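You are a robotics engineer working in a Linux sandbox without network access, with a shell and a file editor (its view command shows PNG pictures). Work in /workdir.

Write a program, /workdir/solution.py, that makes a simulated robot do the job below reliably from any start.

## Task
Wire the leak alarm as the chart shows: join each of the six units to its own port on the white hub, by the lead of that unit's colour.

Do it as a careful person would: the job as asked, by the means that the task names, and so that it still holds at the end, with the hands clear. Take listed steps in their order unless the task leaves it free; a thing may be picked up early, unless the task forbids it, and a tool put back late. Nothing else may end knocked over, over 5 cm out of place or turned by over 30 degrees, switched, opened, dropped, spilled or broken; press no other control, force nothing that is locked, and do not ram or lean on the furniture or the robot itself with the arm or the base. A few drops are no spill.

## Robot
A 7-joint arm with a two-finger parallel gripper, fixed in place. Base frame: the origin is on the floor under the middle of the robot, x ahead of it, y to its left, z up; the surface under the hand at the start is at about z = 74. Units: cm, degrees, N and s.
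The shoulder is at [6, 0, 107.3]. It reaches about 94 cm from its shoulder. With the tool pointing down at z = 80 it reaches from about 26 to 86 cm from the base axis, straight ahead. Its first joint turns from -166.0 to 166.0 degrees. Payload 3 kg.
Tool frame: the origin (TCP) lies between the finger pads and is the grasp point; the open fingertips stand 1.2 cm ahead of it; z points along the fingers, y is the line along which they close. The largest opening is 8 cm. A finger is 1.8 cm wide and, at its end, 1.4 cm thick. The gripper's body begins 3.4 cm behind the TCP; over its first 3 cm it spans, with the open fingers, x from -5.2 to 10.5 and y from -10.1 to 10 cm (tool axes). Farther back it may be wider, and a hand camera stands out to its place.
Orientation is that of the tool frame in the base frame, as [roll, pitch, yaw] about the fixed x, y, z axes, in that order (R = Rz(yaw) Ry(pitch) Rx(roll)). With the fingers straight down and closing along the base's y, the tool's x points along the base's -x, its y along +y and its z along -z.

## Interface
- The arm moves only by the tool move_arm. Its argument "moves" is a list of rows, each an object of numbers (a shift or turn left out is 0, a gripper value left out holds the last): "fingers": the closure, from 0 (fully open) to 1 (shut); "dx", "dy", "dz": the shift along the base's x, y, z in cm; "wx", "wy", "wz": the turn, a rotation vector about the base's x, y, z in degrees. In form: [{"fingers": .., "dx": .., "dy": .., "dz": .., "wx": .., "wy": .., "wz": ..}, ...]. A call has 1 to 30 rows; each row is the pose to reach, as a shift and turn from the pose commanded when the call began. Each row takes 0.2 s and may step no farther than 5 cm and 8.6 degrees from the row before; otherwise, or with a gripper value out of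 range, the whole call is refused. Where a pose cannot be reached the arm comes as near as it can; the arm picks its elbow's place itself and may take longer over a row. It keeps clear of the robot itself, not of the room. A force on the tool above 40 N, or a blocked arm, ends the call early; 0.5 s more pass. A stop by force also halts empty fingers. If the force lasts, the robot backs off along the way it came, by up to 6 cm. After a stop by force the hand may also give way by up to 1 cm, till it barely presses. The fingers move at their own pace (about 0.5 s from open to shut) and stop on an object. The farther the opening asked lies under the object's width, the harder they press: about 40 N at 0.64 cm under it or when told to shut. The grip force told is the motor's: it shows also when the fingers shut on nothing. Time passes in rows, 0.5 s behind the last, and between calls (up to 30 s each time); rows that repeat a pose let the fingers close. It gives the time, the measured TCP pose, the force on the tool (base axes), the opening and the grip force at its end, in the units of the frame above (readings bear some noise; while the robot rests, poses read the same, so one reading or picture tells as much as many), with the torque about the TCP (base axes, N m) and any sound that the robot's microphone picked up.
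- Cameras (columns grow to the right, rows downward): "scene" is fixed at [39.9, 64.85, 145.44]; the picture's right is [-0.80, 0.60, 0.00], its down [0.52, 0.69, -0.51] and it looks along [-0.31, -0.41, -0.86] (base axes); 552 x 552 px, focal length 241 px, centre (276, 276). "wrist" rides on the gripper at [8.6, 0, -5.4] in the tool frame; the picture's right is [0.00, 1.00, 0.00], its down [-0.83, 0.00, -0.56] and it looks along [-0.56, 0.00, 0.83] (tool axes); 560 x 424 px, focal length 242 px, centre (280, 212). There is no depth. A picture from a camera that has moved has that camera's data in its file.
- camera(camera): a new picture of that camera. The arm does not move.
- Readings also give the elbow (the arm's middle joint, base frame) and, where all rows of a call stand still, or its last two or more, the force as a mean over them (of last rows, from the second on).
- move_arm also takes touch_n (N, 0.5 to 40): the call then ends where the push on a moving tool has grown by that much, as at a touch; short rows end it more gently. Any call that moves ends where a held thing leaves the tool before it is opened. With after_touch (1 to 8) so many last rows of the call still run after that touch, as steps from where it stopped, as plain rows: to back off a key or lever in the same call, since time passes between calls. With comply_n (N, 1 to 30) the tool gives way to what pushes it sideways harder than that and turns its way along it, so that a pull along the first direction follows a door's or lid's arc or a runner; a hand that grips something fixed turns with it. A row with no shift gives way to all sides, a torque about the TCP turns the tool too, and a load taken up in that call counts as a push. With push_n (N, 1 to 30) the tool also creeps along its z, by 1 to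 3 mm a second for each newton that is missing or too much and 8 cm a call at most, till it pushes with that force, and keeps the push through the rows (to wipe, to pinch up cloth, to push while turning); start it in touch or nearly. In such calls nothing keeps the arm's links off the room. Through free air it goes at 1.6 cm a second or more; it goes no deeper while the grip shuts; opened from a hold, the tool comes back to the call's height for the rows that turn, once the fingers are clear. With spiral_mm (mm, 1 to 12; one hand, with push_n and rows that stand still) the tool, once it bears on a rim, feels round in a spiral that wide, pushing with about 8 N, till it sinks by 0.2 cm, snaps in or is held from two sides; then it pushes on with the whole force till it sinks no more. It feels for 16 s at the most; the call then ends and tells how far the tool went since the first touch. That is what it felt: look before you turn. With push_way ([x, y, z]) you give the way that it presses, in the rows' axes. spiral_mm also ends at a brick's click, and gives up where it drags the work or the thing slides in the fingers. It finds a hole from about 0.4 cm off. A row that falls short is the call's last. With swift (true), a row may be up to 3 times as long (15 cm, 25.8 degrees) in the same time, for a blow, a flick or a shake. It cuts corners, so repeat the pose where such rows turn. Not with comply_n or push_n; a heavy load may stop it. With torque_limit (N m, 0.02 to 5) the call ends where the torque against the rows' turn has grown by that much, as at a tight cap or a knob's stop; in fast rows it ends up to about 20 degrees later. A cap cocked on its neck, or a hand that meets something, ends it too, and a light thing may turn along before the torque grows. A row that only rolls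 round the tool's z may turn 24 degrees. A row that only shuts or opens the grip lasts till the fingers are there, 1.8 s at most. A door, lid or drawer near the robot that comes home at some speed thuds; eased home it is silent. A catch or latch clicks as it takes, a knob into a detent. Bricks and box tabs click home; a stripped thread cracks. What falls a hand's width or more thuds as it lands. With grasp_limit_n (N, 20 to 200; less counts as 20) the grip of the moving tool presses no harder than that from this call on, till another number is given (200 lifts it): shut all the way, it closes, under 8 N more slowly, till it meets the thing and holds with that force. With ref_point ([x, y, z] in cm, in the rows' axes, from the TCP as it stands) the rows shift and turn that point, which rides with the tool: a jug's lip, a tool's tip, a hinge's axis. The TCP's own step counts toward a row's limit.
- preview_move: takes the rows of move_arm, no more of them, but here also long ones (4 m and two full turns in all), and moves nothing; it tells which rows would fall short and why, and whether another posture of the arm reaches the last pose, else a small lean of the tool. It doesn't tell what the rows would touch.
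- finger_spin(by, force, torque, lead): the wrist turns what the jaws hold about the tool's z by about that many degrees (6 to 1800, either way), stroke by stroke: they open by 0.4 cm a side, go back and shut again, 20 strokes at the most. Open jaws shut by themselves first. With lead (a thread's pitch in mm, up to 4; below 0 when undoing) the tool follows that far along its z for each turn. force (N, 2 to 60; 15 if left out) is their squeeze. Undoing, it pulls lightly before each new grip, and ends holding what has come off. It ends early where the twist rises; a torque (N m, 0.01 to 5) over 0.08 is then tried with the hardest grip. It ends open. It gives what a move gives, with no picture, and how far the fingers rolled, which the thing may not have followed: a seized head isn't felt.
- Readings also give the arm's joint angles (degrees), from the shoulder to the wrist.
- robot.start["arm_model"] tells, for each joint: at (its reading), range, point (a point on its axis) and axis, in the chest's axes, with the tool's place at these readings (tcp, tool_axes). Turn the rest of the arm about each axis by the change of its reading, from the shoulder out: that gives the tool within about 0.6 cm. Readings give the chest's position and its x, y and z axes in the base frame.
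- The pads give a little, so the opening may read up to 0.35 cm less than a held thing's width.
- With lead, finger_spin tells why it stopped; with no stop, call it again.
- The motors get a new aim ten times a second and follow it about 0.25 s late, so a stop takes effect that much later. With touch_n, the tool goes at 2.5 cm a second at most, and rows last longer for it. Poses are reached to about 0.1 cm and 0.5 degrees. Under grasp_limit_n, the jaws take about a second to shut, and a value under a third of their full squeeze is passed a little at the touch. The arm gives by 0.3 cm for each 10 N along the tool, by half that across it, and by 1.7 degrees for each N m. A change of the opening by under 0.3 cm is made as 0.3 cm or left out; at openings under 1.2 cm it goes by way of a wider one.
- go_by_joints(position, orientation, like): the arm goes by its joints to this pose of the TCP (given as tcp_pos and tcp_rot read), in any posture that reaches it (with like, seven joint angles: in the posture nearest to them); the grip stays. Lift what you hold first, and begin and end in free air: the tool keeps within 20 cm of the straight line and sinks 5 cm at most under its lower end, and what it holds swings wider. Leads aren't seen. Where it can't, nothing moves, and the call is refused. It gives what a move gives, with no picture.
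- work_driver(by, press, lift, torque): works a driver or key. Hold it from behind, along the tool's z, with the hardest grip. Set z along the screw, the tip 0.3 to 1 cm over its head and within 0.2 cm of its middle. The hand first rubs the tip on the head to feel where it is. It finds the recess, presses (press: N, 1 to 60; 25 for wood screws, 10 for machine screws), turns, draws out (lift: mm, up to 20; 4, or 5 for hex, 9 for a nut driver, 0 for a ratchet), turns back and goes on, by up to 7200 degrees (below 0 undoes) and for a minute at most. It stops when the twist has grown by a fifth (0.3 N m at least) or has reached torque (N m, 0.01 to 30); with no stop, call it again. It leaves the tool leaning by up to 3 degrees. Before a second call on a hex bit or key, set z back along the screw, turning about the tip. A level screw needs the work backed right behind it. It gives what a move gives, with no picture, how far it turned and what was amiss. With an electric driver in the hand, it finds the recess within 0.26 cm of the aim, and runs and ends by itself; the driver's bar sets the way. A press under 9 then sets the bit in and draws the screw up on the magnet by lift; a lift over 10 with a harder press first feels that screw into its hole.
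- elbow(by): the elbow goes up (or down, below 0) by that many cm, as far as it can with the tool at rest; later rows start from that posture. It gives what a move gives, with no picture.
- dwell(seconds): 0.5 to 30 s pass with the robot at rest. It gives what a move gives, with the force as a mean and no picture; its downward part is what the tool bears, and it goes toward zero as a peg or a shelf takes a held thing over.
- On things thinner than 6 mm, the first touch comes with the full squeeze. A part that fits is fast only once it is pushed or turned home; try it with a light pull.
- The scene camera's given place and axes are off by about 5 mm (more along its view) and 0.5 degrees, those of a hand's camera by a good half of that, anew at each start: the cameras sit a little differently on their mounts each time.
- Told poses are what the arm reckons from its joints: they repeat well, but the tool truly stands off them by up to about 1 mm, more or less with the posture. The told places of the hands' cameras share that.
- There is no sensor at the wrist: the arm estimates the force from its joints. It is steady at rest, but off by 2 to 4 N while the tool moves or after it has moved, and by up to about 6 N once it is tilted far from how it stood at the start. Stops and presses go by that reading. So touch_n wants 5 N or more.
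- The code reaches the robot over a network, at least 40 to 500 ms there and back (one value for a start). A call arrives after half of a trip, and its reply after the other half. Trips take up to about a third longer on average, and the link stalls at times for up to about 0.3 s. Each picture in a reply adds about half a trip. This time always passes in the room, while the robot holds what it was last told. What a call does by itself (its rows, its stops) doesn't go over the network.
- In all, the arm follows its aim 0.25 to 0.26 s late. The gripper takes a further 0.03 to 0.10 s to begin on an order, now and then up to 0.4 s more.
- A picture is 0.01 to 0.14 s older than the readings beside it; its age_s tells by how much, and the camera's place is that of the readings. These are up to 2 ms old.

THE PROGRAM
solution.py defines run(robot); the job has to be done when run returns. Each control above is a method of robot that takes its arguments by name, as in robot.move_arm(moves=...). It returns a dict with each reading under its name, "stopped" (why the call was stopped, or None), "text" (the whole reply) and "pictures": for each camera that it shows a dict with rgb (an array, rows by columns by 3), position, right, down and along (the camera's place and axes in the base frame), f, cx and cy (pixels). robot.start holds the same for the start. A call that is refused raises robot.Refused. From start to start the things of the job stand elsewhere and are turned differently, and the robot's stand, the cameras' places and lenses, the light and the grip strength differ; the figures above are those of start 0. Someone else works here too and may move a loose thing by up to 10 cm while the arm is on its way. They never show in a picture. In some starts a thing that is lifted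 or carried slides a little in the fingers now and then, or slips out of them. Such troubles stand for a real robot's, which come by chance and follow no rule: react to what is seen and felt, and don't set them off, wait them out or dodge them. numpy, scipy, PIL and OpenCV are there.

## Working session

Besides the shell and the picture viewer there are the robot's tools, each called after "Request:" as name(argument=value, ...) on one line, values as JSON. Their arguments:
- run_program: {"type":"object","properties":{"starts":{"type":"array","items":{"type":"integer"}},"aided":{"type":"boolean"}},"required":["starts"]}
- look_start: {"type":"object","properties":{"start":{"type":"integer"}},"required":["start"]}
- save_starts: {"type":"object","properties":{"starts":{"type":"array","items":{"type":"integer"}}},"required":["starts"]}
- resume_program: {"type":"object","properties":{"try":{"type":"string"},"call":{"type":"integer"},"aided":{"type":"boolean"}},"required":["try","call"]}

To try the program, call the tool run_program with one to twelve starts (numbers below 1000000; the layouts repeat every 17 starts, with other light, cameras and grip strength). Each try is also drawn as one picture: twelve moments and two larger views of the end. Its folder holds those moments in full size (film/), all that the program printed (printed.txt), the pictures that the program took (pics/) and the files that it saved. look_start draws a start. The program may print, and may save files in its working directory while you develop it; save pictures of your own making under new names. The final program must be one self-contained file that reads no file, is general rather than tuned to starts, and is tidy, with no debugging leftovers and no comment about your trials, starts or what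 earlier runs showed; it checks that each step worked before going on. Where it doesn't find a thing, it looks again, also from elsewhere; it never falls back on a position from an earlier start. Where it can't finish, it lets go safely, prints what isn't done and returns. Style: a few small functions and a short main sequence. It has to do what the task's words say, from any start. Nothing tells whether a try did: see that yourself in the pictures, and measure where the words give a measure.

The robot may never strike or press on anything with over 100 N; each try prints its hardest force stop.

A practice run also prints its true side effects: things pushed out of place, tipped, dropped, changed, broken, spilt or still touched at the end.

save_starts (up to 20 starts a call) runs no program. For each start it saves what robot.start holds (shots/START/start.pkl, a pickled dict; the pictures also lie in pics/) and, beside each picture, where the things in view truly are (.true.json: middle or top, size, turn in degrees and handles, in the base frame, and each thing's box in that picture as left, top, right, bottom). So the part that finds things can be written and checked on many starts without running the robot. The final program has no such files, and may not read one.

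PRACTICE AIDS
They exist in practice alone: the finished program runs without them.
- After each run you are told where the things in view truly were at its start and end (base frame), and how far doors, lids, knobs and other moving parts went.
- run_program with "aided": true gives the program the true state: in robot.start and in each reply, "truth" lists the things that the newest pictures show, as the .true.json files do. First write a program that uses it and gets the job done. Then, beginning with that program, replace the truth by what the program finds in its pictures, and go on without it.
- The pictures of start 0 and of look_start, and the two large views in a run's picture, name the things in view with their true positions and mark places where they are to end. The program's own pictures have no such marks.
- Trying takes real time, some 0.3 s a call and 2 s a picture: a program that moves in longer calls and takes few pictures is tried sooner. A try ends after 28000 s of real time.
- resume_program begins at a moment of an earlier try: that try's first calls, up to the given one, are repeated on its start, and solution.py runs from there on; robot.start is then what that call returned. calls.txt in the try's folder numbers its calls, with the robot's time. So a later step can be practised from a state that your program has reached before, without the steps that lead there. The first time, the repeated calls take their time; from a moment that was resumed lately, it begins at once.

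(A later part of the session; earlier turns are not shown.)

```bash
cd /workdir; cat > solution.py <<'E'
import numpy as np, pickle, time
from scipy.spatial.transform import Rotation as Rot

def rot_of(r): return Rot.from_euler('xyz', r['tcp_rot'], degrees=True)
def tool(head, pitch=0):
    return Rot.from_euler('z', head, degrees=True)*Rot.from_euler('y', -pitch, degrees=True)*Rot.from_euler('xyz',[180,0,180],degrees=True)
class A:
    def __init__(s, robot):
        s.robot=robot; s.r=robot.start; s.n=0
    def go(s,p,R,**kw):
        p0=np.array(s.r['tcp_pos']); d=np.array(p)-p0; w=(R*rot_of(s.r).inv()).as_rotvec(degrees=True)
        n=int(max(1,np.ceil(np.linalg.norm(d)/4),np.ceil(np.linalg.norm(w)/7)))
        rows=[dict(zip(['dx','dy','dz','wx','wy','wz'],map(float,np.r_[d,w]*(i+1)/n)),**kw) for i in range(n)]
        s.r=s.robot.move_arm(moves=rows)
        print(s.r['text'], list(s.r['pictures']))
    def pic(s,name='wrist'):
        r=s.robot.camera(camera=name)
        print(r['text'])
        pickle.dump(r,open(f'p{s.n:02d}.pkl','wb')); s.n+=1
def run(robot):
    a=A(robot)
    h=53
    u=np.array([np.cos(np.radians(h)),np.sin(np.radians(h)),0]); v=np.array([-u[1],u[0],0])
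    c=np.array([49.5,53,0])
    a.go(c-22*u+[0,0,100],tool(h)); a.pic()
    a.go(c-15*u+[0,0,88],tool(h,20)); a.pic()
    a.go(c-6*u+[0,0,82],tool(h,20)); a.pic()
    a.go(c-6*u+18*v+[0,0,82],tool(h,20)); a.pic()
    a.go(c-6*u-18*v+[0,0,82],tool(h,20)); a.pic()
    a.go(c-8*u-18*v+[0,0,82],tool(h,0),fingers=0.85); a.pic(); a.pic('scene')
    a.go(np.array([48.3,44.1,80]),tool(30,0),fingers=0.6); a.pic()
E
```

```text
(no output)
```

Request:
run_program(starts=[0], aided=true)

```text
start 0: the program ran to its end; ended at 17 s after 15 calls; force stops 0; side effects: none; picture: runs/002_start0/film.png
truly, at the start (base frame, cm): blue lead middle [33.4, 37.2, 74.5]; blue plug middle [38.7, 49.3, 74.6], turned -37.0 degrees; blue plug middle [42.4, 47.0, 74.6], turned -39.0 degrees; green lead middle [17.6, 42.3, 74.2]; green plug middle [26.3, 52.2, 74.6], turned -47.0 degrees; green plug middle [29.0, 48.9, 74.6], turned -45.0 degrees; yellow lead middle [60.7, 6.9, 74.2]; yellow plug middle [62.9, 20.0, 74.6], turned -19.0 degrees; yellow plug middle [67.1, 18.5, 74.6], turned -19.0 degrees; red lead middle [37.6, 36.5, 74.3]; red plug middle [48.3, 44.1, 74.6], turned -60.0 degrees; red plug middle [49.8, 40.1, 74.6], turned -61.0 degrees; purple lead middle [23.9, 50.3, 74.2]; purple plug middle [30.8, 60.8, 74.6], turned -49.0 degrees; purple plug middle [34.5, 58.3, 74.6], turned -42.0 degrees; black lead middle [44.9, 23.7, 74.2]
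truly, at the end (base frame, cm): blue lead middle [33.4, 37.2, 74.5]; blue plug middle [38.7, 49.3, 74.6], turned -37.0 degrees; blue plug middle [42.4, 47.0, 74.6], turned -39.0 degrees; green lead middle [17.6, 42.3, 74.2]; green plug middle [26.3, 52.2, 74.6], turned -47.0 degrees; green plug middle [29.0, 48.9, 74.6], turned -45.0 degrees; yellow lead middle [60.7, 6.9, 74.2]; yellow plug middle [62.9, 20.0, 74.6], turned -19.0 degrees; yellow plug middle [67.1, 18.5, 74.6], turned -19.0 degrees; red lead middle [37.6, 36.5, 74.3]; red plug middle [48.3, 44.1, 74.6], turned -60.0 degrees; red plug middle [49.8, 40.1, 74.6], turned -61.0 degrees; purple lead middle [23.9, 50.3, 74.2]; purple plug middle [30.8, 60.8, 74.6], turned -49.0 degrees; purple plug middle [34.5, 58.3, 74.6], turned -42.0 degrees; black plug middle [56.5, 29.5, 74.6], turned -73.0 degrees
orce: [0.8, 1.1, 1.5]
ft_torque: [-0.15, 0.22, -0.04]
gripper_width: 8.01
finger_force: 0.0
joint angles: [54.6, 13.0, -2.7, 142.8, 13.1, 4.4, -13.9]
elbow: [15.1, 12.08, 136.19]
joints allow a turn about the tool's z of: [170.0, -260.0]
chest position: [0.03, 0.0, 107.3]
chest axes: [[1.0, 0.0, 0.0], [0.0, 1.0, 0.0001], [0.0, -0.0001, 1.0]] []
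taken
clock: 6.9
tcp_pos: [45.9, 48.23, 81.96]
tcp_rot: [180.0, 19.8, -126.9]
ft_force: [-0.3, -1.3, -0.2]
ft_torque: [0.15, 0.08, -0.05]
gripper_width: 8.01
finger_force: 0.2
joint angles: [53.6, 31.8, -1.8, 123.0, 12.5, 5.5, -13.1]
elbow: [20.2, 18.89, 129.8]
joints allow a turn about the tool's z of: [170.0, -250.0]
chest position: [0.02, -0.01, 107.3]
chest axes: [[1.0, 0.0, 0.0], [0.0, 1.0, 0.0001], [0.0, -0.0001, 1.0]] []
taken
clock: 9.0
tcp_pos: [31.53, 59.08, 81.98]
tcp_rot: [-179.9, 19.9, -127.0]
ft_force: [-0.1, -0.4, 0.1]
ft_torque: [0.1, 0.23, 0.07]
gripper_width: 8.01
finger_force: 0.0
joint angles: [82.3, 34.8, -14.1, 119.1, 10.5, 8.2, 9.0]
elbow: [11.3, 24.1, 128.7]
joints allow a turn about the tool's z of: [150.0, -270.0]
chest position: [0.02, 0.0, 107.3]
chest axes: [[1.0, 0.0, 0.0], [0.0, 1.0, -0.0001], [0.0, 0.0001, 1.0]] []
taken
clock: 12.3
tcp_pos: [60.25, 37.33, 81.99]
tcp_rot: [179.8, 20.3, -126.9]
ft_force: [-1.3, 0.5, 1.2]
ft_torque: [0.04, 0.11, -0.15]
gripper_width: 8.01
finger_force: 0.1
joint angles: [27.5, 35.6, 7.8, 115.4, 13.7, 10.4, -33.1]
elbow: [27.7, 12.49, 128.2]
joints allow a turn about the tool's z of: [180.0, -230.0]
chest position: [0.02, 0.0, 107.3]
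chest axes: [[1.0, -0.0001, 0.0], [0.0001, 1.0, 0.0], [0.0, 0.0, 1.0]] []
taken
clock: 14.8
tcp_pos: [59.09, 35.8, 81.99]
tcp_rot: [-179.8, -0.2, -127.4]
ft_force: [0.2, -1.6, 2.1]
ft_torque: [0.36, 0.22, 0.01]
gripper_width: 1.22
finger_force: 0.0
joint angles: [38.2, 36.1, -4.4, 106.2, 3.8, 38.0, -20.9]
elbow: [26.21, 15.1, 128.01]
joints allow a turn about the tool's z of: [170.0, -220.0]
chest position: [0.02, 0.0, 107.3]
chest axes: [[1.0, 0.0, 0.0], [0.0, 1.0, 0.0], [0.0, 0.0, 1.0]] []
taken
taken
clock: 17.0
tcp_pos: [48.33, 44.04, 80.08]
tcp_rot: [-179.8, 0.1, -150.0]
ft_force: [-1.8, -1.7, 0.2]
ft_torque: [0.24, 0.0, -0.11]
gripper_width: 3.2
finger_force: 0.1
joint angles: [53.0, 34.7, -6.7, 112.9, 6.7, 32.7, 11.8]
elbow: [21.71, 19.2, 128.61]
joints allow a turn about the tool's z of: [140.0, -260.0]
chest position: [0.03, 0.0, 107.3]
chest axes: [[1.0, 0.0, -0.0001], [0.0, 1.0, 0.0], [0.0001, 0.0, 1.0]] []
taken
```

```bash
cd /workdir; ls -R runs/002_start0 | head -60; cat runs/002_start0/calls.txt; cat > m.py <<'E'
import sys,cv2,numpy as np
# m.py out cols scale files...
out,cols,sc=sys.argv[1],int(sys.argv[2]),float(sys.argv[3])
ims=[cv2.imread(f) for f in sys.argv[4:]]
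ims=[cv2.resize(i,None,fx=sc,fy=sc,interpolation=cv2.INTER_CUBIC if sc>1 else cv2.INTER_AREA) for i in ims]
h=max(i.shape[0] for i in ims);w=max(i.shape[1] for i in ims)
ims=[np.pad(i,((0,h-i.shape[0]),(0,w-i.shape[1]),(0,0))) for i in ims]
while len(ims)%cols: ims.append(np.zeros_like(ims[0]))
cv2.imwrite(out,np.vstack([np.hstack(ims[i:i+cols]) for i in range(0,len(ims),cols)]))
E
python3 m.py v/a.png 3 1 $(ls runs/002_start0/pics/*.png | tail -8)
```

```text
runs/002_start0:
calls.txt
film
film.png
p00.pkl
p01.pkl
p02.pkl
p03.pkl
p04.pkl
p05.pkl
p06.pkl
p07.pkl
pics
printed.txt
solution.py

runs/002_start0/film:
00_0s.png
01_0s.png
02_5s.png
03_5s.png
04_5s.png
05_12s.png
06_12s.png
07_15s.png
08_15s.png
09_15s.png
10_17s.png
11_17s.png

runs/002_start0/pics:
000_scene.json
000_scene.png
000_wrist.json
000_wrist.png
002_wrist.json
002_wrist.png
005_wrist.json
005_wrist.png
007_wrist.json
007_wrist.png
009_wrist.json
009_wrist.png
012_wrist.json
012_wrist.png
014_wrist.json
014_wrist.png
015_scene.json
015_scene.png
017_wrist.json
017_wrist.png
1 3.2 s move_arm
2 3.4 s camera
3 5.2 s move_arm
4 5.5 s camera
5 6.9 s move_arm
6 7.1 s camera
7 9.0 s move_arm
8 9.2 s camera
9 12.3 s move_arm
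10 12.6 s camera
11 14.8 s move_arm
12 15.0 s camera
13 15.3 s camera
14 17.0 s move_arm
15 17.2 s camera
```

View /workdir/v/a.png

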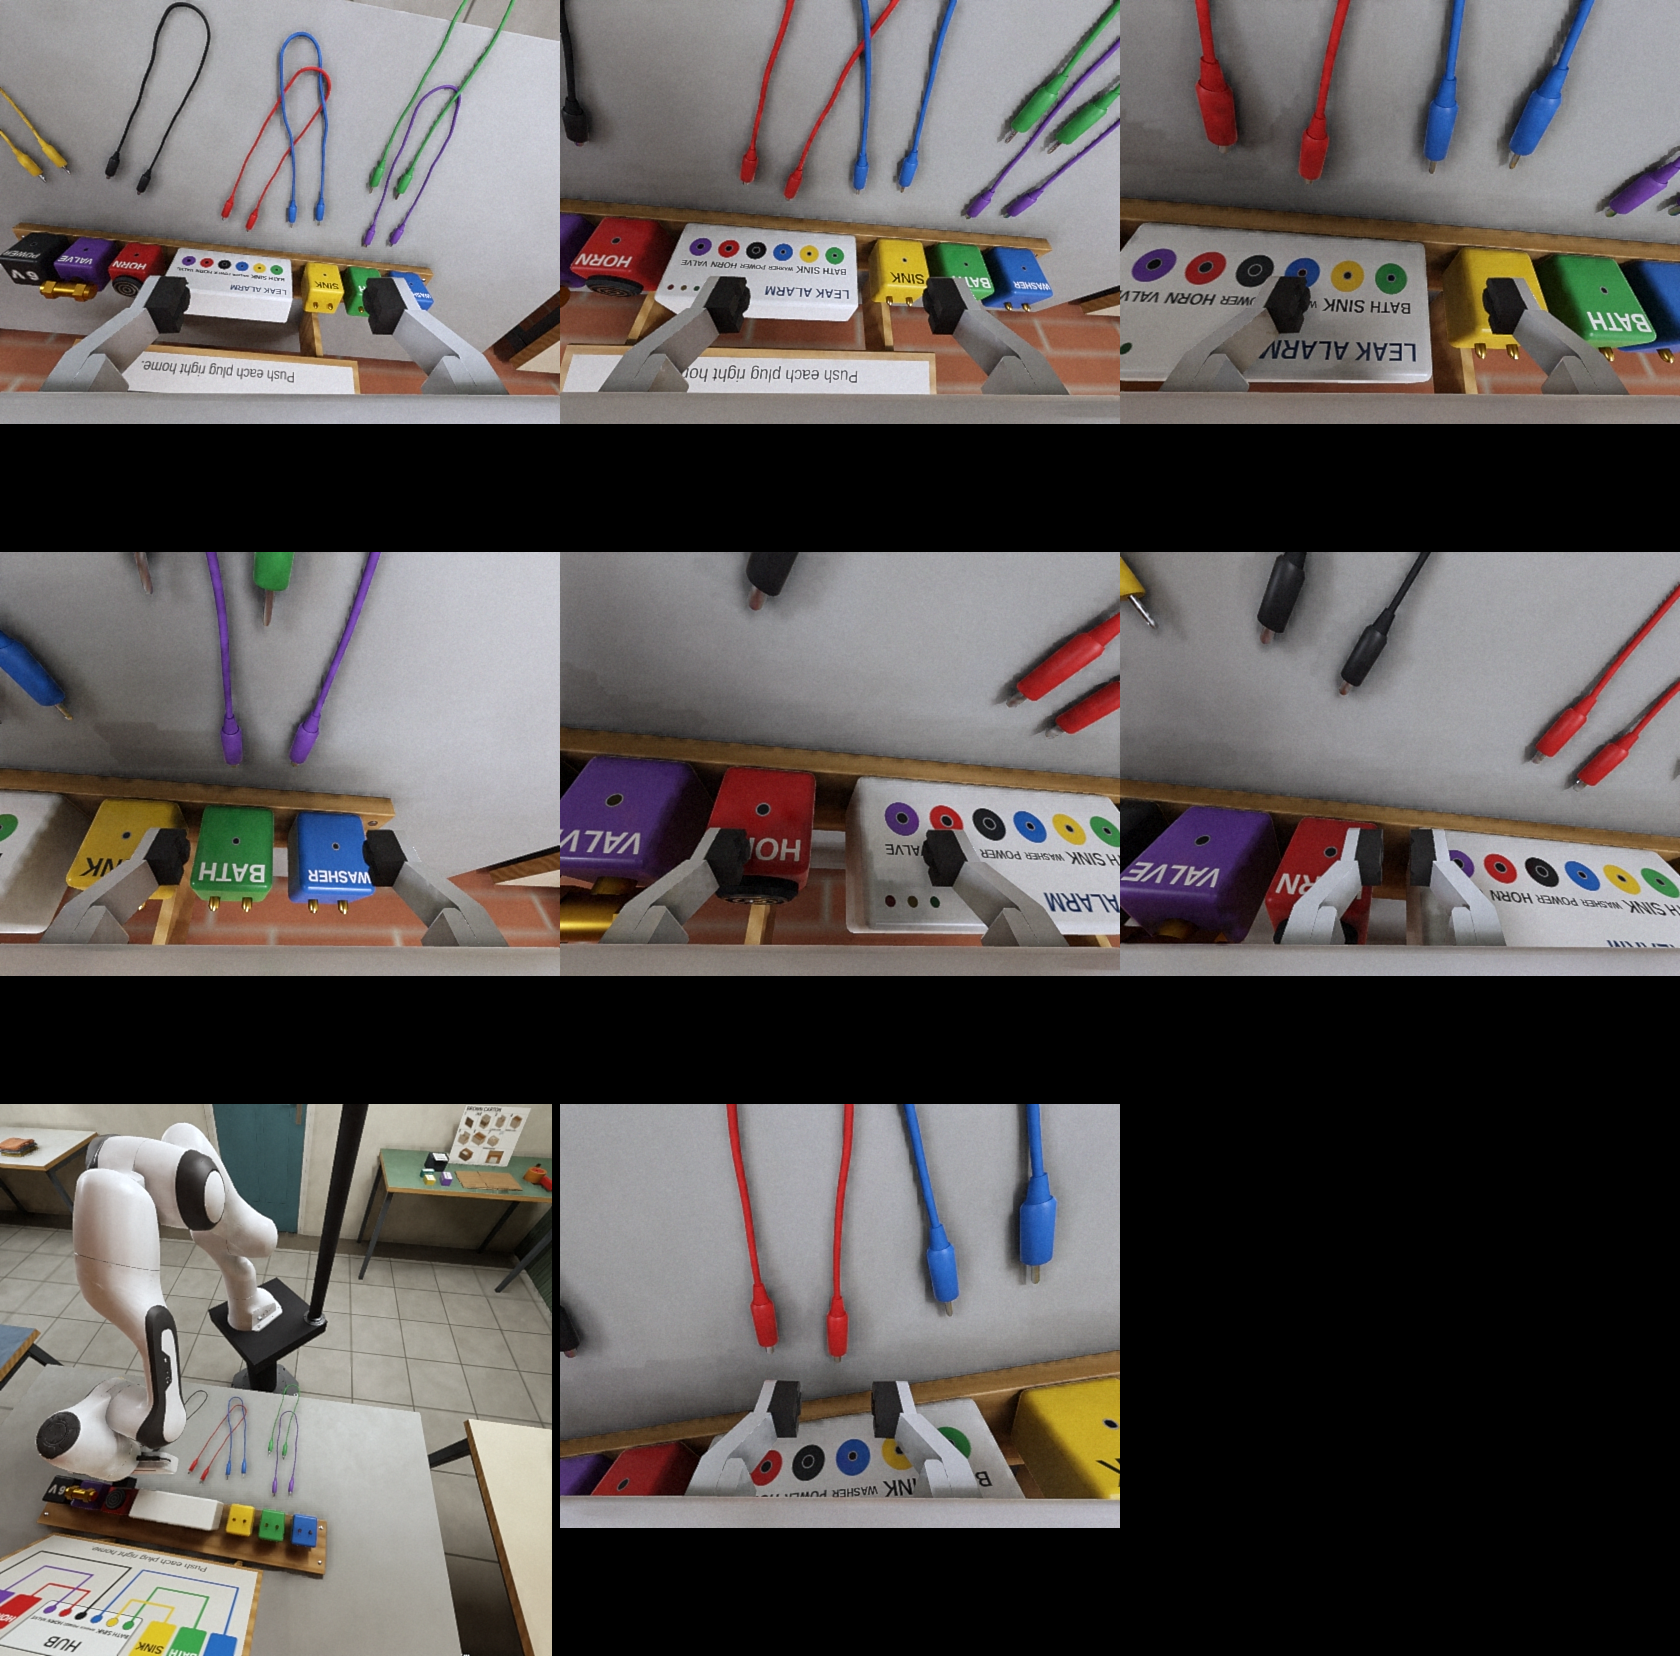

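```bash
cd /workdir; cat > geo.py <<'E'
import pickle,numpy as np,cv2
def load(run,i):
    r=pickle.load(open(f'{run}/p{i:02d}.pkl','rb')); return list(r['pictures'].values())[0]
def ray(p,u,v):
    d=np.array(p['along'])+np.array(p['right'])*(u-p['cx'])/p['f']+np.array(p['down'])*(v-p['cy'])/p['f']
    return np.array(p['position']),d/np.linalg.norm(d)
def proj(p,X):
    d=np.asarray(X,float)-p['position']; z=d@p['along']
    return np.stack([p['cx']+p['f']*(d@p['right'])/z,p['cy']+p['f']*(d@p['down'])/z],-1)
def tri(rs):
    A=np.zeros((3,3));b=np.zeros(3)
    for o,d in rs:
        M=np.eye(3)-np.outer(d,d);A+=M;b+=M@o
    X=np.linalg.solve(A,b)
    return X,[round(float(np.linalg.norm(np.cross(X-o,d))),3) for o,d in rs]
E
python3 - <<'E'
from geo import *
P=[load('runs/002_start0',i) for i in range(8)]
obs={'hp':[(0,188.5,260),(1,141,246.5),(2,34,265),(4,342,267),],
'hr':[(1,169,248),(2,85,268),(4,386,269),(5,379,317)],
'hk':[(1,196,250),(2,134,271),(4,429,272),(5,423,320),(7,249,358)],
'hb':[(1,223,252),(2,182,273),(4,470,274),(5,463,323),(7,293,353)],
'hy':[(1,249,254),(2,227,275.5),(4,509,276),(5,502,326)],
'hg':[(1,275,256),(2,272,278),(4,546,279),(5,540,329)],
'uy':[(1,345,260),(3,127,283),(7,551,320),(0,323,276)],
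'ug':[(1,400,264),(2,483,290),(3,236,289)],
'ub':[(1,453,268),(3,335,294)],
'ur':[(1,56,241),(4,203,257),(5,210,300)],
'up':[(4,54,249),(5,74,290),(0,91,253)]}
X={}
for k,o in obs.items():
    X[k],e=tri([ray(P[i],u,v) for i,u,v in o]);print(k,X[k].round(2),e)
u=X['ub']-X['up'];u[2]=0;u/=np.linalg.norm(u);n=np.array([u[1],-u[0],0]);print(np.degrees(np.arctan2(n[1],n[0])))
c=(X['hk']+X['hb'])/2
for k in X: print(k,((X[k]-c)@u).round(2),((X[k]-c)@n).round(2))
# rectified front
def rect(p,o,a,b,sa,sb,res):
    A,B=np.meshgrid(np.arange(*sa,res),np.arange(*sb,res))
    uv=proj(p,o+A[...,None]*a+B[...,None]*b).astype(np.float32)-.5
    return cv2.remap(p['rgb'],uv[...,0],uv[...,1],cv2.INTER_CUBIC)
ims=[rect(P[i],c,-u,np.array([0,0,-1.]),(-32,32),(-9,4),.04) for i in (0,1,3,4)]
cv2.imwrite('v/a.png',np.vstack(ims)[:,:,::-1])
print(c)
E
```

```text
hp [59.45 42.23 78.47] [0.21, 0.1, 0.048, 0.133]
hr [57.61 44.28 78.43] [0.054, 0.029, 0.072, 0.084]
hk [55.53 46.14 78.47] [0.072, 0.055, 0.13, 0.068, 0.169]
hb [53.56 48.12 78.46] [0.105, 0.054, 0.109, 0.087, 0.154]
hy [51.61 50.14 78.48] [0.093, 0.007, 0.066, 0.142]
hg [49.64 52.23 78.46] [0.109, 0.024, 0.102, 0.19]
uy [44.11 57.9  78.39] [0.16, 0.021, 0.167, 0.225]
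ug [39.04 63.32 78.38] [0.351, 0.276, 0.104]
ub [34.5  70.72 77.65] [0.079, 0.079]
ur [65.15 36.6  78.4 ] [0.093, 0.064, 0.155]
up [70.35 31.43 78.48] [0.083, 0.534, 0.614]
42.38094294312577
hp -6.93 0.32
hr -4.17 0.34
hk -1.39 0.06
hb 1.39 -0.06
hy 4.2 -0.14
hg 7.07 -0.19
uy 14.98 -0.45
ug 22.41 -0.54
ub 30.93 1.09
ur -14.93 0.73
up -22.25 1.09
[54.54383823 47.1329344  78.4691883 ]
```

View /workdir/v/a.png

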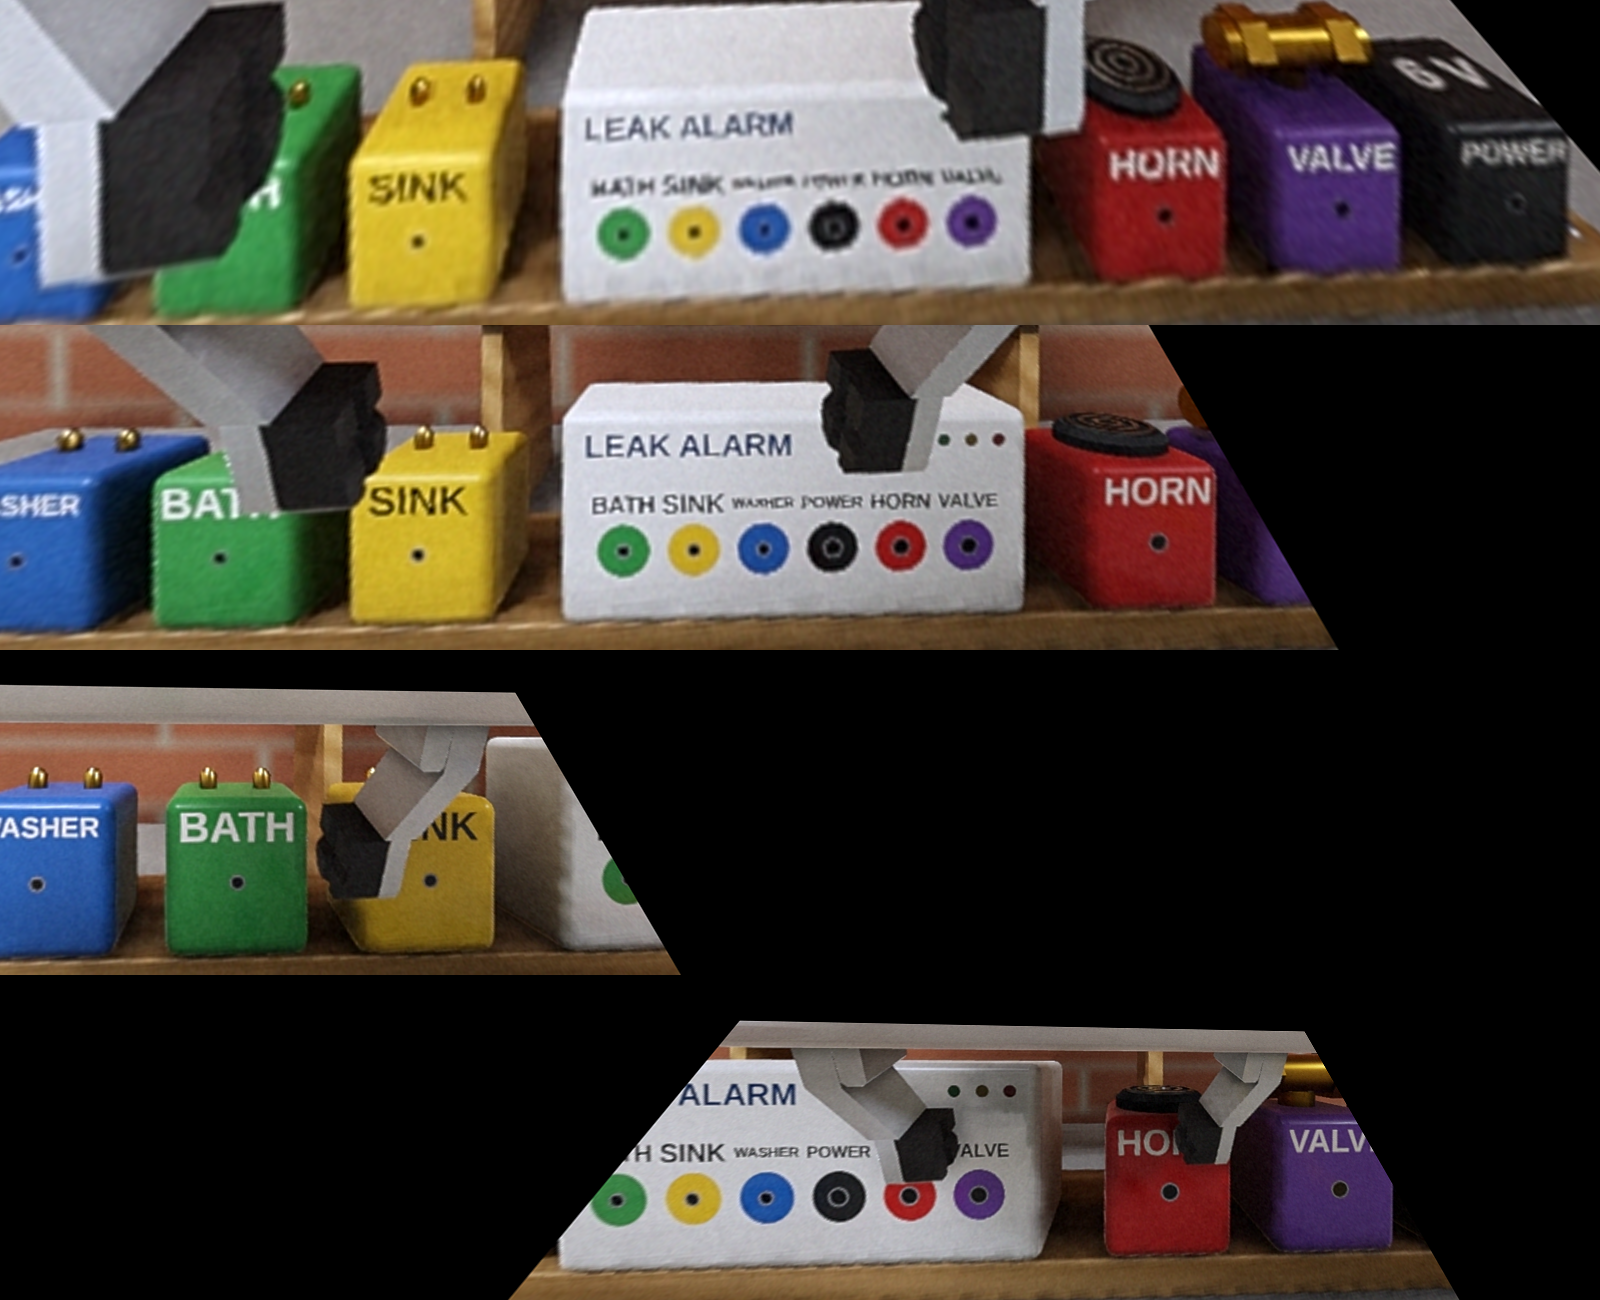

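```bash
cd /workdir; python3 - <<'E'
from geo import *
ims=[]
for s in (0,7,13,14):
    p=pickle.load(open(f'shots/{s}/start.pkl','rb'))['pictures']['scene']
    A,B=np.meshgrid(np.arange(100,-80,-.3),np.arange(110,-30,-.3))
    uv=proj(p,np.stack([B,A,A*0+74],-1)).astype(np.float32)-.5
    im=cv2.remap(p['rgb'],uv[...,0],uv[...,1],cv2.INTER_CUBIC)
    for x in range(-20,110,20):
        for y in range(-60,100,20):
            cv2.circle(im,(int((100-y)/.3),int((110-x)/.3)),2,(255,0,255) if x or y else (0,255,255),-1)
    for r in (40,80): cv2.circle(im,(int((100)/.3),int((110-6)/.3)),int(r/.3),(0,255,255),1)
    ims.append(im)
cv2.imwrite('v/a.png',np.vstack([np.hstack(ims[:2]),np.hstack(ims[2:])])[:,:,::-1])
E
```

```text
(no output)
```

View /workdir/v/a.png

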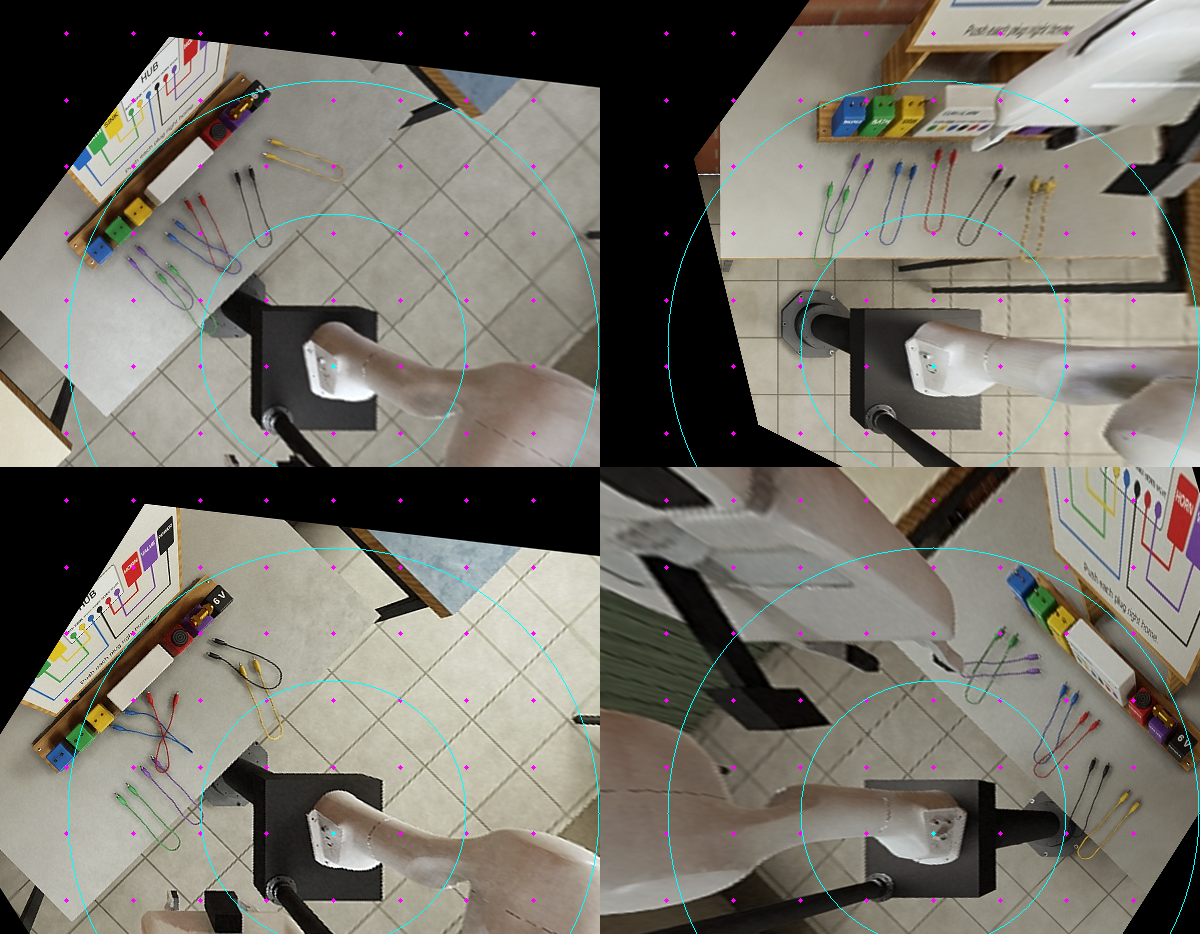

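```bash
cd /workdir; cat > base.py <<'E'
import numpy as np, pickle, time
from scipy.spatial.transform import Rotation as Rot
np.set_printoptions(precision=2,suppress=True)
def rot_of(r): return Rot.from_euler('xyz', r['tcp_rot'], degrees=True)
def tool(head, pitch=0):
    return Rot.from_euler('z', head, degrees=True)*Rot.from_euler('y', -pitch, degrees=True)*Rot.from_euler('xyz',[180,0,180],degrees=True)
def hv(h): return np.array([np.cos(np.radians(h)),np.sin(np.radians(h)),0])
class A:
    def __init__(s, robot):
        s.robot=robot; s.r=robot.start; s.n=0
    @property
    def p(s): return np.array(s.r['tcp_pos'])
    def go(s,p,R=None,step=4,fingers=None,hold=0,**kw):
        R=R if R is not None else rot_of(s.r)
        d=np.array(p)-s.p; w=(R*rot_of(s.r).inv()).as_rotvec(degrees=True)
        n=int(min(30-hold,max(1,np.ceil(np.linalg.norm(d)/step),np.ceil(np.linalg.norm(w)/7))))
        f={} if fingers is None else dict(fingers=fingers)
        rows=[dict(zip(['dx','dy','dz','wx','wy','wz'],map(float,np.r_[d,w]*min(1,(i+1)/n))),**f) for i in range(n+hold)]
        s.r=s.robot.move_arm(moves=rows,**kw)
        return s.r
    def show(s,t=''):
        r=s.r;print(t,r['clock'],r['tcp_pos'],r['tcp_rot'],'F',r['ft_force'],r['ft_torque'],'w',r['gripper_width'],r['finger_force'],r['stopped'],r['text'].split('\n')[0][:200])
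    def pic(s,name='wrist'):
        r=s.robot.camera(camera=name)
        r=dict(r);r['state']={k:v for k,v in s.r.items() if k not in('pictures',)}
        pickle.dump(r,open(f'p{s.n:02d}.pkl','wb')); s.n+=1
        return r
E
cp base.py solution.py; cat >> solution.py <<'E'
def run(robot):
    a=A(robot)
    c=np.array([5,66,0.])
    a.go(c+[0,0,90],tool(90),fingers=0.9)
    for t in (0,15,20,25,30,35,45):
        a.go(c+[0,0,74+2+t*.18],tool(90,t))
        a.go(c+[0,0,74],step=.5,touch_n=6); a.show(f'tilt {t}')
        a.go(a.p+[0,0,3])
    a.go(c+[0,0,90],tool(20))
    a.go(c+[0,0,90],tool(0,-20))
    for t in (-30,-40,-50,-60,-70):
        a.go(c+[0,0,80],tool(0,t))
        a.go(c+[0,0,74],step=.5,touch_n=6); a.show(f'tilt {t}')
        a.go(a.p+[0,0,3])
    # hub clearance
    a.go(c+[0,0,100],tool(45))
    hub=np.array([54.54,47.13,78.45]);h=44.5
    a.go(hub-14*hv(h)+[0,0,20],tool(h))
    for t in (0,10,15,20,25,30):
        a.go(hub-8*hv(h)+[0,0,0.5],tool(h,t))
        a.go(hub+[0,0,.5],step=.5,touch_n=6); a.show(f'hub tilt {t} {(a.p-hub)@hv(h):.2f}')
        if t in(15,25): a.pic()
        a.go(a.p-3*hv(h))
    print(a.r['text'])
    a.go(hub-14*hv(h)+[0,0,20],tool(h))
    a.go([25,50,125],tool(143));a.pic('scene')
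E
```

```text
(no output)
```

Request:
run_program(starts=[0])

```text
start 0: the program ran to its end; ended at 116 s after 64 calls; force stops 0; side effects: none; picture: runs/003_start0/film.png
truly, at the start (base frame, cm): blue lead middle [33.4, 37.2, 74.5]; blue plug middle [38.7, 49.3, 74.6], turned -37.0 degrees; blue plug middle [42.4, 47.0, 74.6], turned -39.0 degrees; green lead middle [17.6, 42.3, 74.2]; green plug middle [26.3, 52.2, 74.6], turned -47.0 degrees; green plug middle [29.0, 48.9, 74.6], turned -45.0 degrees; yellow lead middle [60.7, 6.9, 74.2]; yellow plug middle [62.9, 20.0, 74.6], turned -19.0 degrees; yellow plug middle [67.1, 18.5, 74.6], turned -19.0 degrees; red lead middle [37.6, 36.5, 74.3]; red plug middle [48.3, 44.1, 74.6], turned -60.0 degrees; red plug middle [49.8, 40.1, 74.6], turned -61.0 degrees; purple lead middle [23.9, 50.3, 74.2]; purple plug middle [30.8, 60.8, 74.6], turned -49.0 degrees; purple plug middle [34.5, 58.3, 74.6], turned -42.0 degrees; black lead middle [44.9, 23.7, 74.2]
truly, at the end (base frame, cm): blue lead middle [33.4, 37.2, 74.5]; blue plug middle [38.7, 49.3, 74.6], turned -37.0 degrees; blue plug middle [42.4, 47.0, 74.6], turned -39.0 degrees; green lead middle [17.6, 42.3, 74.2]; green plug middle [26.3, 52.2, 74.6], turned -47.0 degrees; green plug middle [29.0, 48.9, 74.6], turned -45.0 degrees; yellow lead middle [60.7, 6.9, 74.2]; yellow plug middle [62.9, 20.0, 74.6], turned -19.0 degrees; yellow plug middle [67.1, 18.5, 74.6], turned -19.0 degrees; red lead middle [37.6, 36.5, 74.3]; red plug middle [48.3, 44.1, 74.6], turned -60.0 degrees; red plug middle [49.8, 40.1, 74.6], turned -61.0 degrees; purple lead middle [23.9, 50.3, 74.2]; purple plug middle [30.8, 60.8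, 74.6], turned -49.0 degrees; purple plug middle [34.5, 58.3, 74.6], turned -42.0 degrees; black lead middle [44.9, 23.7, 74.2]
d by as much as was asked; the commanded pose now lies on the row's line, as far along as the tool got clock: 64.1
tilt -70 68.5 [5.1, 66.08, 77.33] [-179.6, -70.0, 179.8] F [0.0, -3.4, 1.2] [0.12, -0.05, -0.59] w 0.83 0.1 stopped in row 8: the force on the tool changed by as much as was asked; the commanded pose now lies on the row's line, as far along as the tool got clock: 68.5
hub tilt 0 -5.61 79.9 [50.57, 43.17, 78.99] [-179.7, 0.3, -135.8] F [-1.4, -2.2, 1.0] [0.28, 0.01, 0.0] w 0.83 0.1 stopped in row 7: the force on the tool changed by as much as was asked; the commanded pose now lies on the row's line, as far along as the tool got clock: 79.9
hub tilt 10 -4.76 84.3 [51.13, 43.81, 78.97] [-179.9, 9.9, -135.2] F [-1.8, -0.6, 0.4] [0.12, 0.02, -0.01] w 0.83 0.0 stopped in row 8: the force on the tool changed by as much as was asked; the commanded pose now lies on the row's line, as far along as the tool got clock: 84.3
hub tilt 15 -2.21 89.6 [52.99, 45.55, 79.13] [179.8, 15.3, -135.6] F [-1.2, -0.5, 3.4] [0.18, 0.08, -0.11] w 0.83 0.0 stopped in row 13: the force on the tool changed by as much as was asked; the commanded pose now lies on the row's line, as far along as the tool got clock: 89.6
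hub tilt 20 -1.76 95.4 [53.32, 45.86, 79.04] [-180.0, 19.7, -135.5] F [-0.9, 0.3, 1.9] [0.0, 0.21, -0.2] w 0.83 0.0 stopped in row 14: the force on the tool changed by as much as was asked; the commanded pose now lies on the row's line, as far along as the tool got clock: 95.4
hub tilt 25 -1.73 101.3 [53.29, 45.93, 78.96] [-179.8, 25.0, -135.3] F [0.7, -0.8, 2.7] [0.02, 0.36, 0.0] w 0.83 0.1 stopped in row 15: the force on the tool changed by as much as was asked; the commanded pose now lies on the row's line, as far along as the tool got clock: 101.3
hub tilt 30 -1.78 108.0 [53.28, 45.87, 78.96] [-180.0, 29.9, -135.5] F [-2.4, -1.2, 0.9] [0.08, 0.02, -0.05] w 0.83 0.1 stopped in row 14: the force on the tool changed by as much as was asked; the commanded pose now lies on the row's line, as far along as the tool got clock: 108.0
clock: 109.0
tcp_pos: [51.04, 43.77, 78.96]
tcp_rot: [-179.9, 30.0, -135.5]
ft_force: [0.6, 2.4, 1.5]
ft_torque: [-0.24, 0.34, -0.1]
gripper_width: 0.83
finger_force: 0.0
joint angles: [37.4, 40.3, 16.1, 118.8, 54.2, -14.4, -54.0]
elbow: [25.71, 17.89, 126.29]
joints allow a turn about the tool's z of: [210.0, -300.0]
chest position: [0.01, 0.0, 107.3]
chest axes: [[1.0, 0.0001, 0.0001], [-0.0001, 1.0, 0.0001], [-0.0001, -0.0001, 1.0]]
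```

```bash
cd /workdir; cut -c1-150 runs/003_start0/printed.txt | head -12; python3 - <<'E'
from geo import *
a=load('runs/003_start0',0)['rgb'];b=load('runs/003_start0',1)['rgb'];c=load('runs/003_start0',2)['rgb']
c=cv2.resize(c[60:272,200:480],None,fx=2,fy=2,interpolation=cv2.INTER_CUBIC)
cv2.imwrite('v/a.png',np.hstack([a,b,c])[:,:,::-1])
E
```

```text
tilt 0 6.4 [5.08, 66.0, 75.22] [179.9, -0.1, -90.1] F [-1.5, -1.1, 4.1] [0.1, 0.0, -0.07] w 0.83 0.1 stopped in row 4: the force on the tool changed b
tilt 15 11.2 [5.04, 66.0, 75.39] [179.9, 14.9, -90.2] F [-1.3, -0.8, 1.3] [0.08, 0.05, -0.12] w 0.83 0.0 stopped in row 9: the force on the tool chang
tilt 20 16.1 [4.94, 66.04, 75.44] [179.8, 19.8, -90.2] F [-0.4, -1.3, 1.3] [0.17, 0.1, -0.15] w 0.83 0.6 stopped in row 11: the force on the tool chan
tilt 25 21.4 [4.98, 66.02, 75.46] [-179.6, 25.0, -89.5] F [0.0, -0.8, 2.3] [0.05, 0.2, -0.1] w 0.83 0.0 stopped in row 13: the force on the tool chang
tilt 30 27.1 [4.98, 66.05, 75.5] [179.5, 30.1, -90.3] F [0.7, 1.3, 2.3] [-0.1, 0.35, -0.09] w 0.83 0.0 stopped in row 15: the force on the tool change
tilt 35 33.0 [4.98, 65.92, 75.49] [179.9, 34.6, -90.2] F [0.4, 0.9, 0.9] [-0.04, 0.24, -0.14] w 0.83 0.0 stopped in row 16: the force on the tool chan
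tilt 45 38.6 [5.04, 66.07, 77.89] [179.9, 45.1, -90.1] F [1.1, 2.2, -0.3] [-0.17, 0.26, -0.08] w 0.83 0.1 None clock: 38.6
tilt -30 48.8 [5.11, 65.97, 75.5] [-179.9, -29.9, -179.8] F [0.0, -2.7, 2.0] [0.27, 0.0, -0.17] w 0.83 0.0 stopped in row 12: the force on the tool ch
tilt -40 53.9 [5.05, 65.97, 75.5] [179.8, -39.9, -179.7] F [-0.1, -2.1, 1.9] [0.1, -0.14, -0.18] w 0.83 0.4 stopped in row 11: the force on the tool c
tilt -50 59.3 [5.01, 65.98, 75.45] [-179.9, -50.3, 179.9] F [0.6, -3.6, 0.7] [0.3, 0.11, -0.38] w 0.81 0.0 stopped in row 12: the force on the tool ch
tilt -60 64.1 [5.04, 66.02, 76.24] [-179.9, -60.0, 179.9] F [-1.3, -5.0, 2.3] [0.17, -0.2, -0.64] w 0.83 0.1 stopped in row 10: the force on the tool 
tilt -70 68.5 [5.1, 66.08, 77.33] [-179.6, -70.0, 179.8] F [0.0, -3.4, 1.2] [0.12, -0.05, -0.59] w 0.83 0.1 stopped in row 8: the force on the tool ch
```

View /workdir/v/a.png

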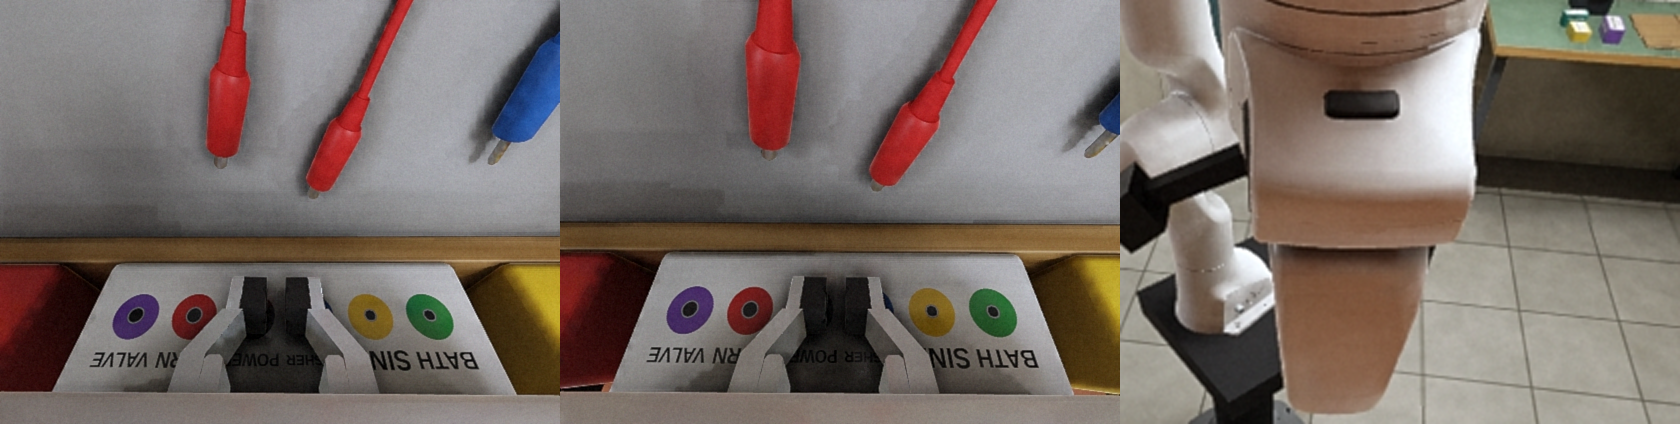

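```bash
cd /workdir
cp base.py solution.py; cat >> solution.py <<'E'
def run(robot):
    a=A(robot)
    hub=np.array([54.54,47.13,78.45]);h=44.5; n=hv(h); u=hv(h+90); hub-=.41*n
    P=np.array([48.3,44.1,74.6]);ph=30
    a.go(P+[0,0,20],tool(ph),fingers=0.65)
    a.go(P+4*hv(ph)+[0,0,4],tool(ph,-20));a.pic()
    P2=np.array([42.4,47,74.6])
    a.go(P2+4*hv(51)+[0,0,4],tool(51,-20));a.pic()
    a.go(P+[0,0,5]-.5*hv(ph),tool(ph,25));a.pic()
    a.go(P+[0,0,.95]-.5*hv(ph),tool(ph,25),step=1);a.show('down');a.pic()
    a.go(a.p,fingers=1,hold=4);a.show('shut');a.pic()
    a.go(a.p+[0,0,4]);a.show('up');a.pic()
    S=hub-4.2*u
    a.go(S-5*n+[0,0,.95],tool(h,25),step=2);a.show('pre');a.pic();a.pic('scene')
    a.go(S-1*n+[0,0,.95],tool(h,25),step=.3,touch_n=6);a.show(f'touch {(a.p-S)@n:.2f}');a.pic()
    a.r=robot.move_arm(moves=[{}]*5,push_n=28,push_way=list(map(float,n)),spiral_mm=5);a.show(f'push {(a.p-S)@n:.2f} {(a.p-S)@u:.2f}');print(a.r['text']);a.pic()
    a.go(a.p,fingers=.78,hold=4);a.show('open');a.pic()
    a.go(a.p+[0,0,4]-2*n);a.pic()
    a.go(a.p+[0,0,14]-12*n,tool(h));a.pic();a.pic('scene')
E
```

```text
(no output)
```

Request:
run_program(starts=[0], aided=true)

```text
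start 0: the program ran to its end; ended at 32 s after 27 calls; force stops 2, the hardest at 134 N; side effects: none; picture: runs/004_start0/film.png
truly, at the start (base frame, cm): blue lead middle [33.4, 37.2, 74.5]; blue plug middle [38.7, 49.3, 74.6], turned -37.0 degrees; blue plug middle [42.4, 47.0, 74.6], turned -39.0 degrees; green lead middle [17.6, 42.3, 74.2]; green plug middle [26.3, 52.2, 74.6], turned -47.0 degrees; green plug middle [29.0, 48.9, 74.6], turned -45.0 degrees; yellow lead middle [60.7, 6.9, 74.2]; yellow plug middle [62.9, 20.0, 74.6], turned -19.0 degrees; yellow plug middle [67.1, 18.5, 74.6], turned -19.0 degrees; red lead middle [37.6, 36.5, 74.3]; red plug middle [48.3, 44.1, 74.6], turned -60.0 degrees; red plug middle [49.8, 40.1, 74.6], turned -61.0 degrees; purple lead middle [23.9, 50.3, 74.2]; purple plug middle [30.8, 60.8, 74.6], turned -49.0 degrees; purple plug middle [34.5, 58.3, 74.6], turned -42.0 degrees; black lead middle [44.9, 23.7, 74.2]
truly, at the end (base frame, cm): blue lead middle [40.3, 35.7, 74.6]; blue plug middle [39.6, 49.9, 74.6], turned -4.0 degrees; blue plug middle [43.4, 47.3, 74.6], turned 5.0 degrees; green lead middle [17.6, 42.3, 74.2]; green plug middle [26.3, 52.2, 74.6], turned -47.0 degrees; green plug middle [29.0, 48.9, 74.6], turned -45.0 degrees; yellow lead middle [60.7, 6.9, 74.2]; yellow plug middle [62.9, 20.0, 74.6], turned -19.0 degrees; yellow plug middle [67.1, 18.5, 74.6], turned -19.0 degrees; red lead middle [45.4, 34.4, 75.2]; red plug middle [56.0, 43.0, 78.8], turned -45.0 degrees; red plug middle [52.6, 41.4, 74.6], turned -21.0 degrees; purple lead middle [23.9, 50.3, 74.2]; purple plug middle [30.8, 60.8, 74.6], turned -49.0 degrees; purple plug middle [34.5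, 58.3, 74.6], turned -42.0 degrees; black lead middle [44.9, 23.7, 74.2]
down 11.2 [47.82, 43.91, 75.55] [-179.6, 24.9, -149.6] F [0.1, 0.4, 2.5] [-0.14, 0.31, -0.03] w 2.81 0.0 None clock: 11.2
shut 13.5 [47.79, 43.91, 75.52] [-179.9, 24.8, -149.7] F [-0.2, 1.6, 2.2] [-0.1, 0.23, -0.07] w 1.09 39.7 None clock: 13.5
up 14.8 [47.87, 43.93, 79.55] [-179.9, 24.8, -149.7] F [-2.2, 1.1, 0.6] [-0.15, 0.13, -0.22] w 1.09 40.2 None clock: 14.8
pre 16.7 [53.55, 40.36, 79.38] [-179.9, 24.9, -135.6] F [-0.1, 1.3, 1.9] [-0.16, 0.45, 0.06] w 1.09 40.5 None clock: 16.7
touch -2.93 20.0 [55.13, 41.77, 79.31] [-179.9, 25.1, -135.7] F [-1.6, -1.3, 2.4] [0.02, 0.11, -0.02] w 1.09 40.3 stopped in row 9: the force on the tool changed by as much as was asked; the commanded pose now lies on the row's line, as far along as the tool got clock: 20.0
push -1.95 0.21 25.8 [55.65, 42.63, 79.66] [179.9, 23.3, -135.0] F [-1.6, -3.1, 2.0] [-0.01, 0.28, -0.1] w 1.09 40.1 stopped in row 5: it sank and bears again, or is held from two sides; the commanded pose is now the measured one clock: 25.8
clock: 25.8
tcp_pos: [55.65, 42.63, 79.66]
tcp_rot: [179.9, 23.3, -135.0]
ft_force: [-1.6, -3.1, 2.0]
mean force: [-7.46, -6.83, 2.17]
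ft_torque: [-0.01, 0.28, -0.1]
gripper_width: 1.09
finger_force: 40.1
joint angles: [30.8, 38.9, 7.0, 117.0, -20.1, 1.5, 10.3]
elbow: [28.0, 14.3, 126.81]
joints allow a turn about the tool's z of: [170.0, -250.0]
the tool went since the first touch: [0.53, 0.85, 0.37]
chest position: [0.02, -0.01, 107.3]
chest axes: [[1.0, 0.0, 0.0001], [0.0, 1.0, 0.0001], [-0.0001, -0.0001, 1.0]]
heard: snap
stops so far: 2, the hardest at 134 N
stopped in row 5: it sank and bears again, or is held from two sides; the commanded pose is now the measured one
open 28.1 [55.64, 42.62, 79.58] [179.9, 23.3, -134.9] F [-0.4, -1.2, 0.5] [0.07, 0.21, -0.11] w 1.79 0.1 None clock: 28.1
```

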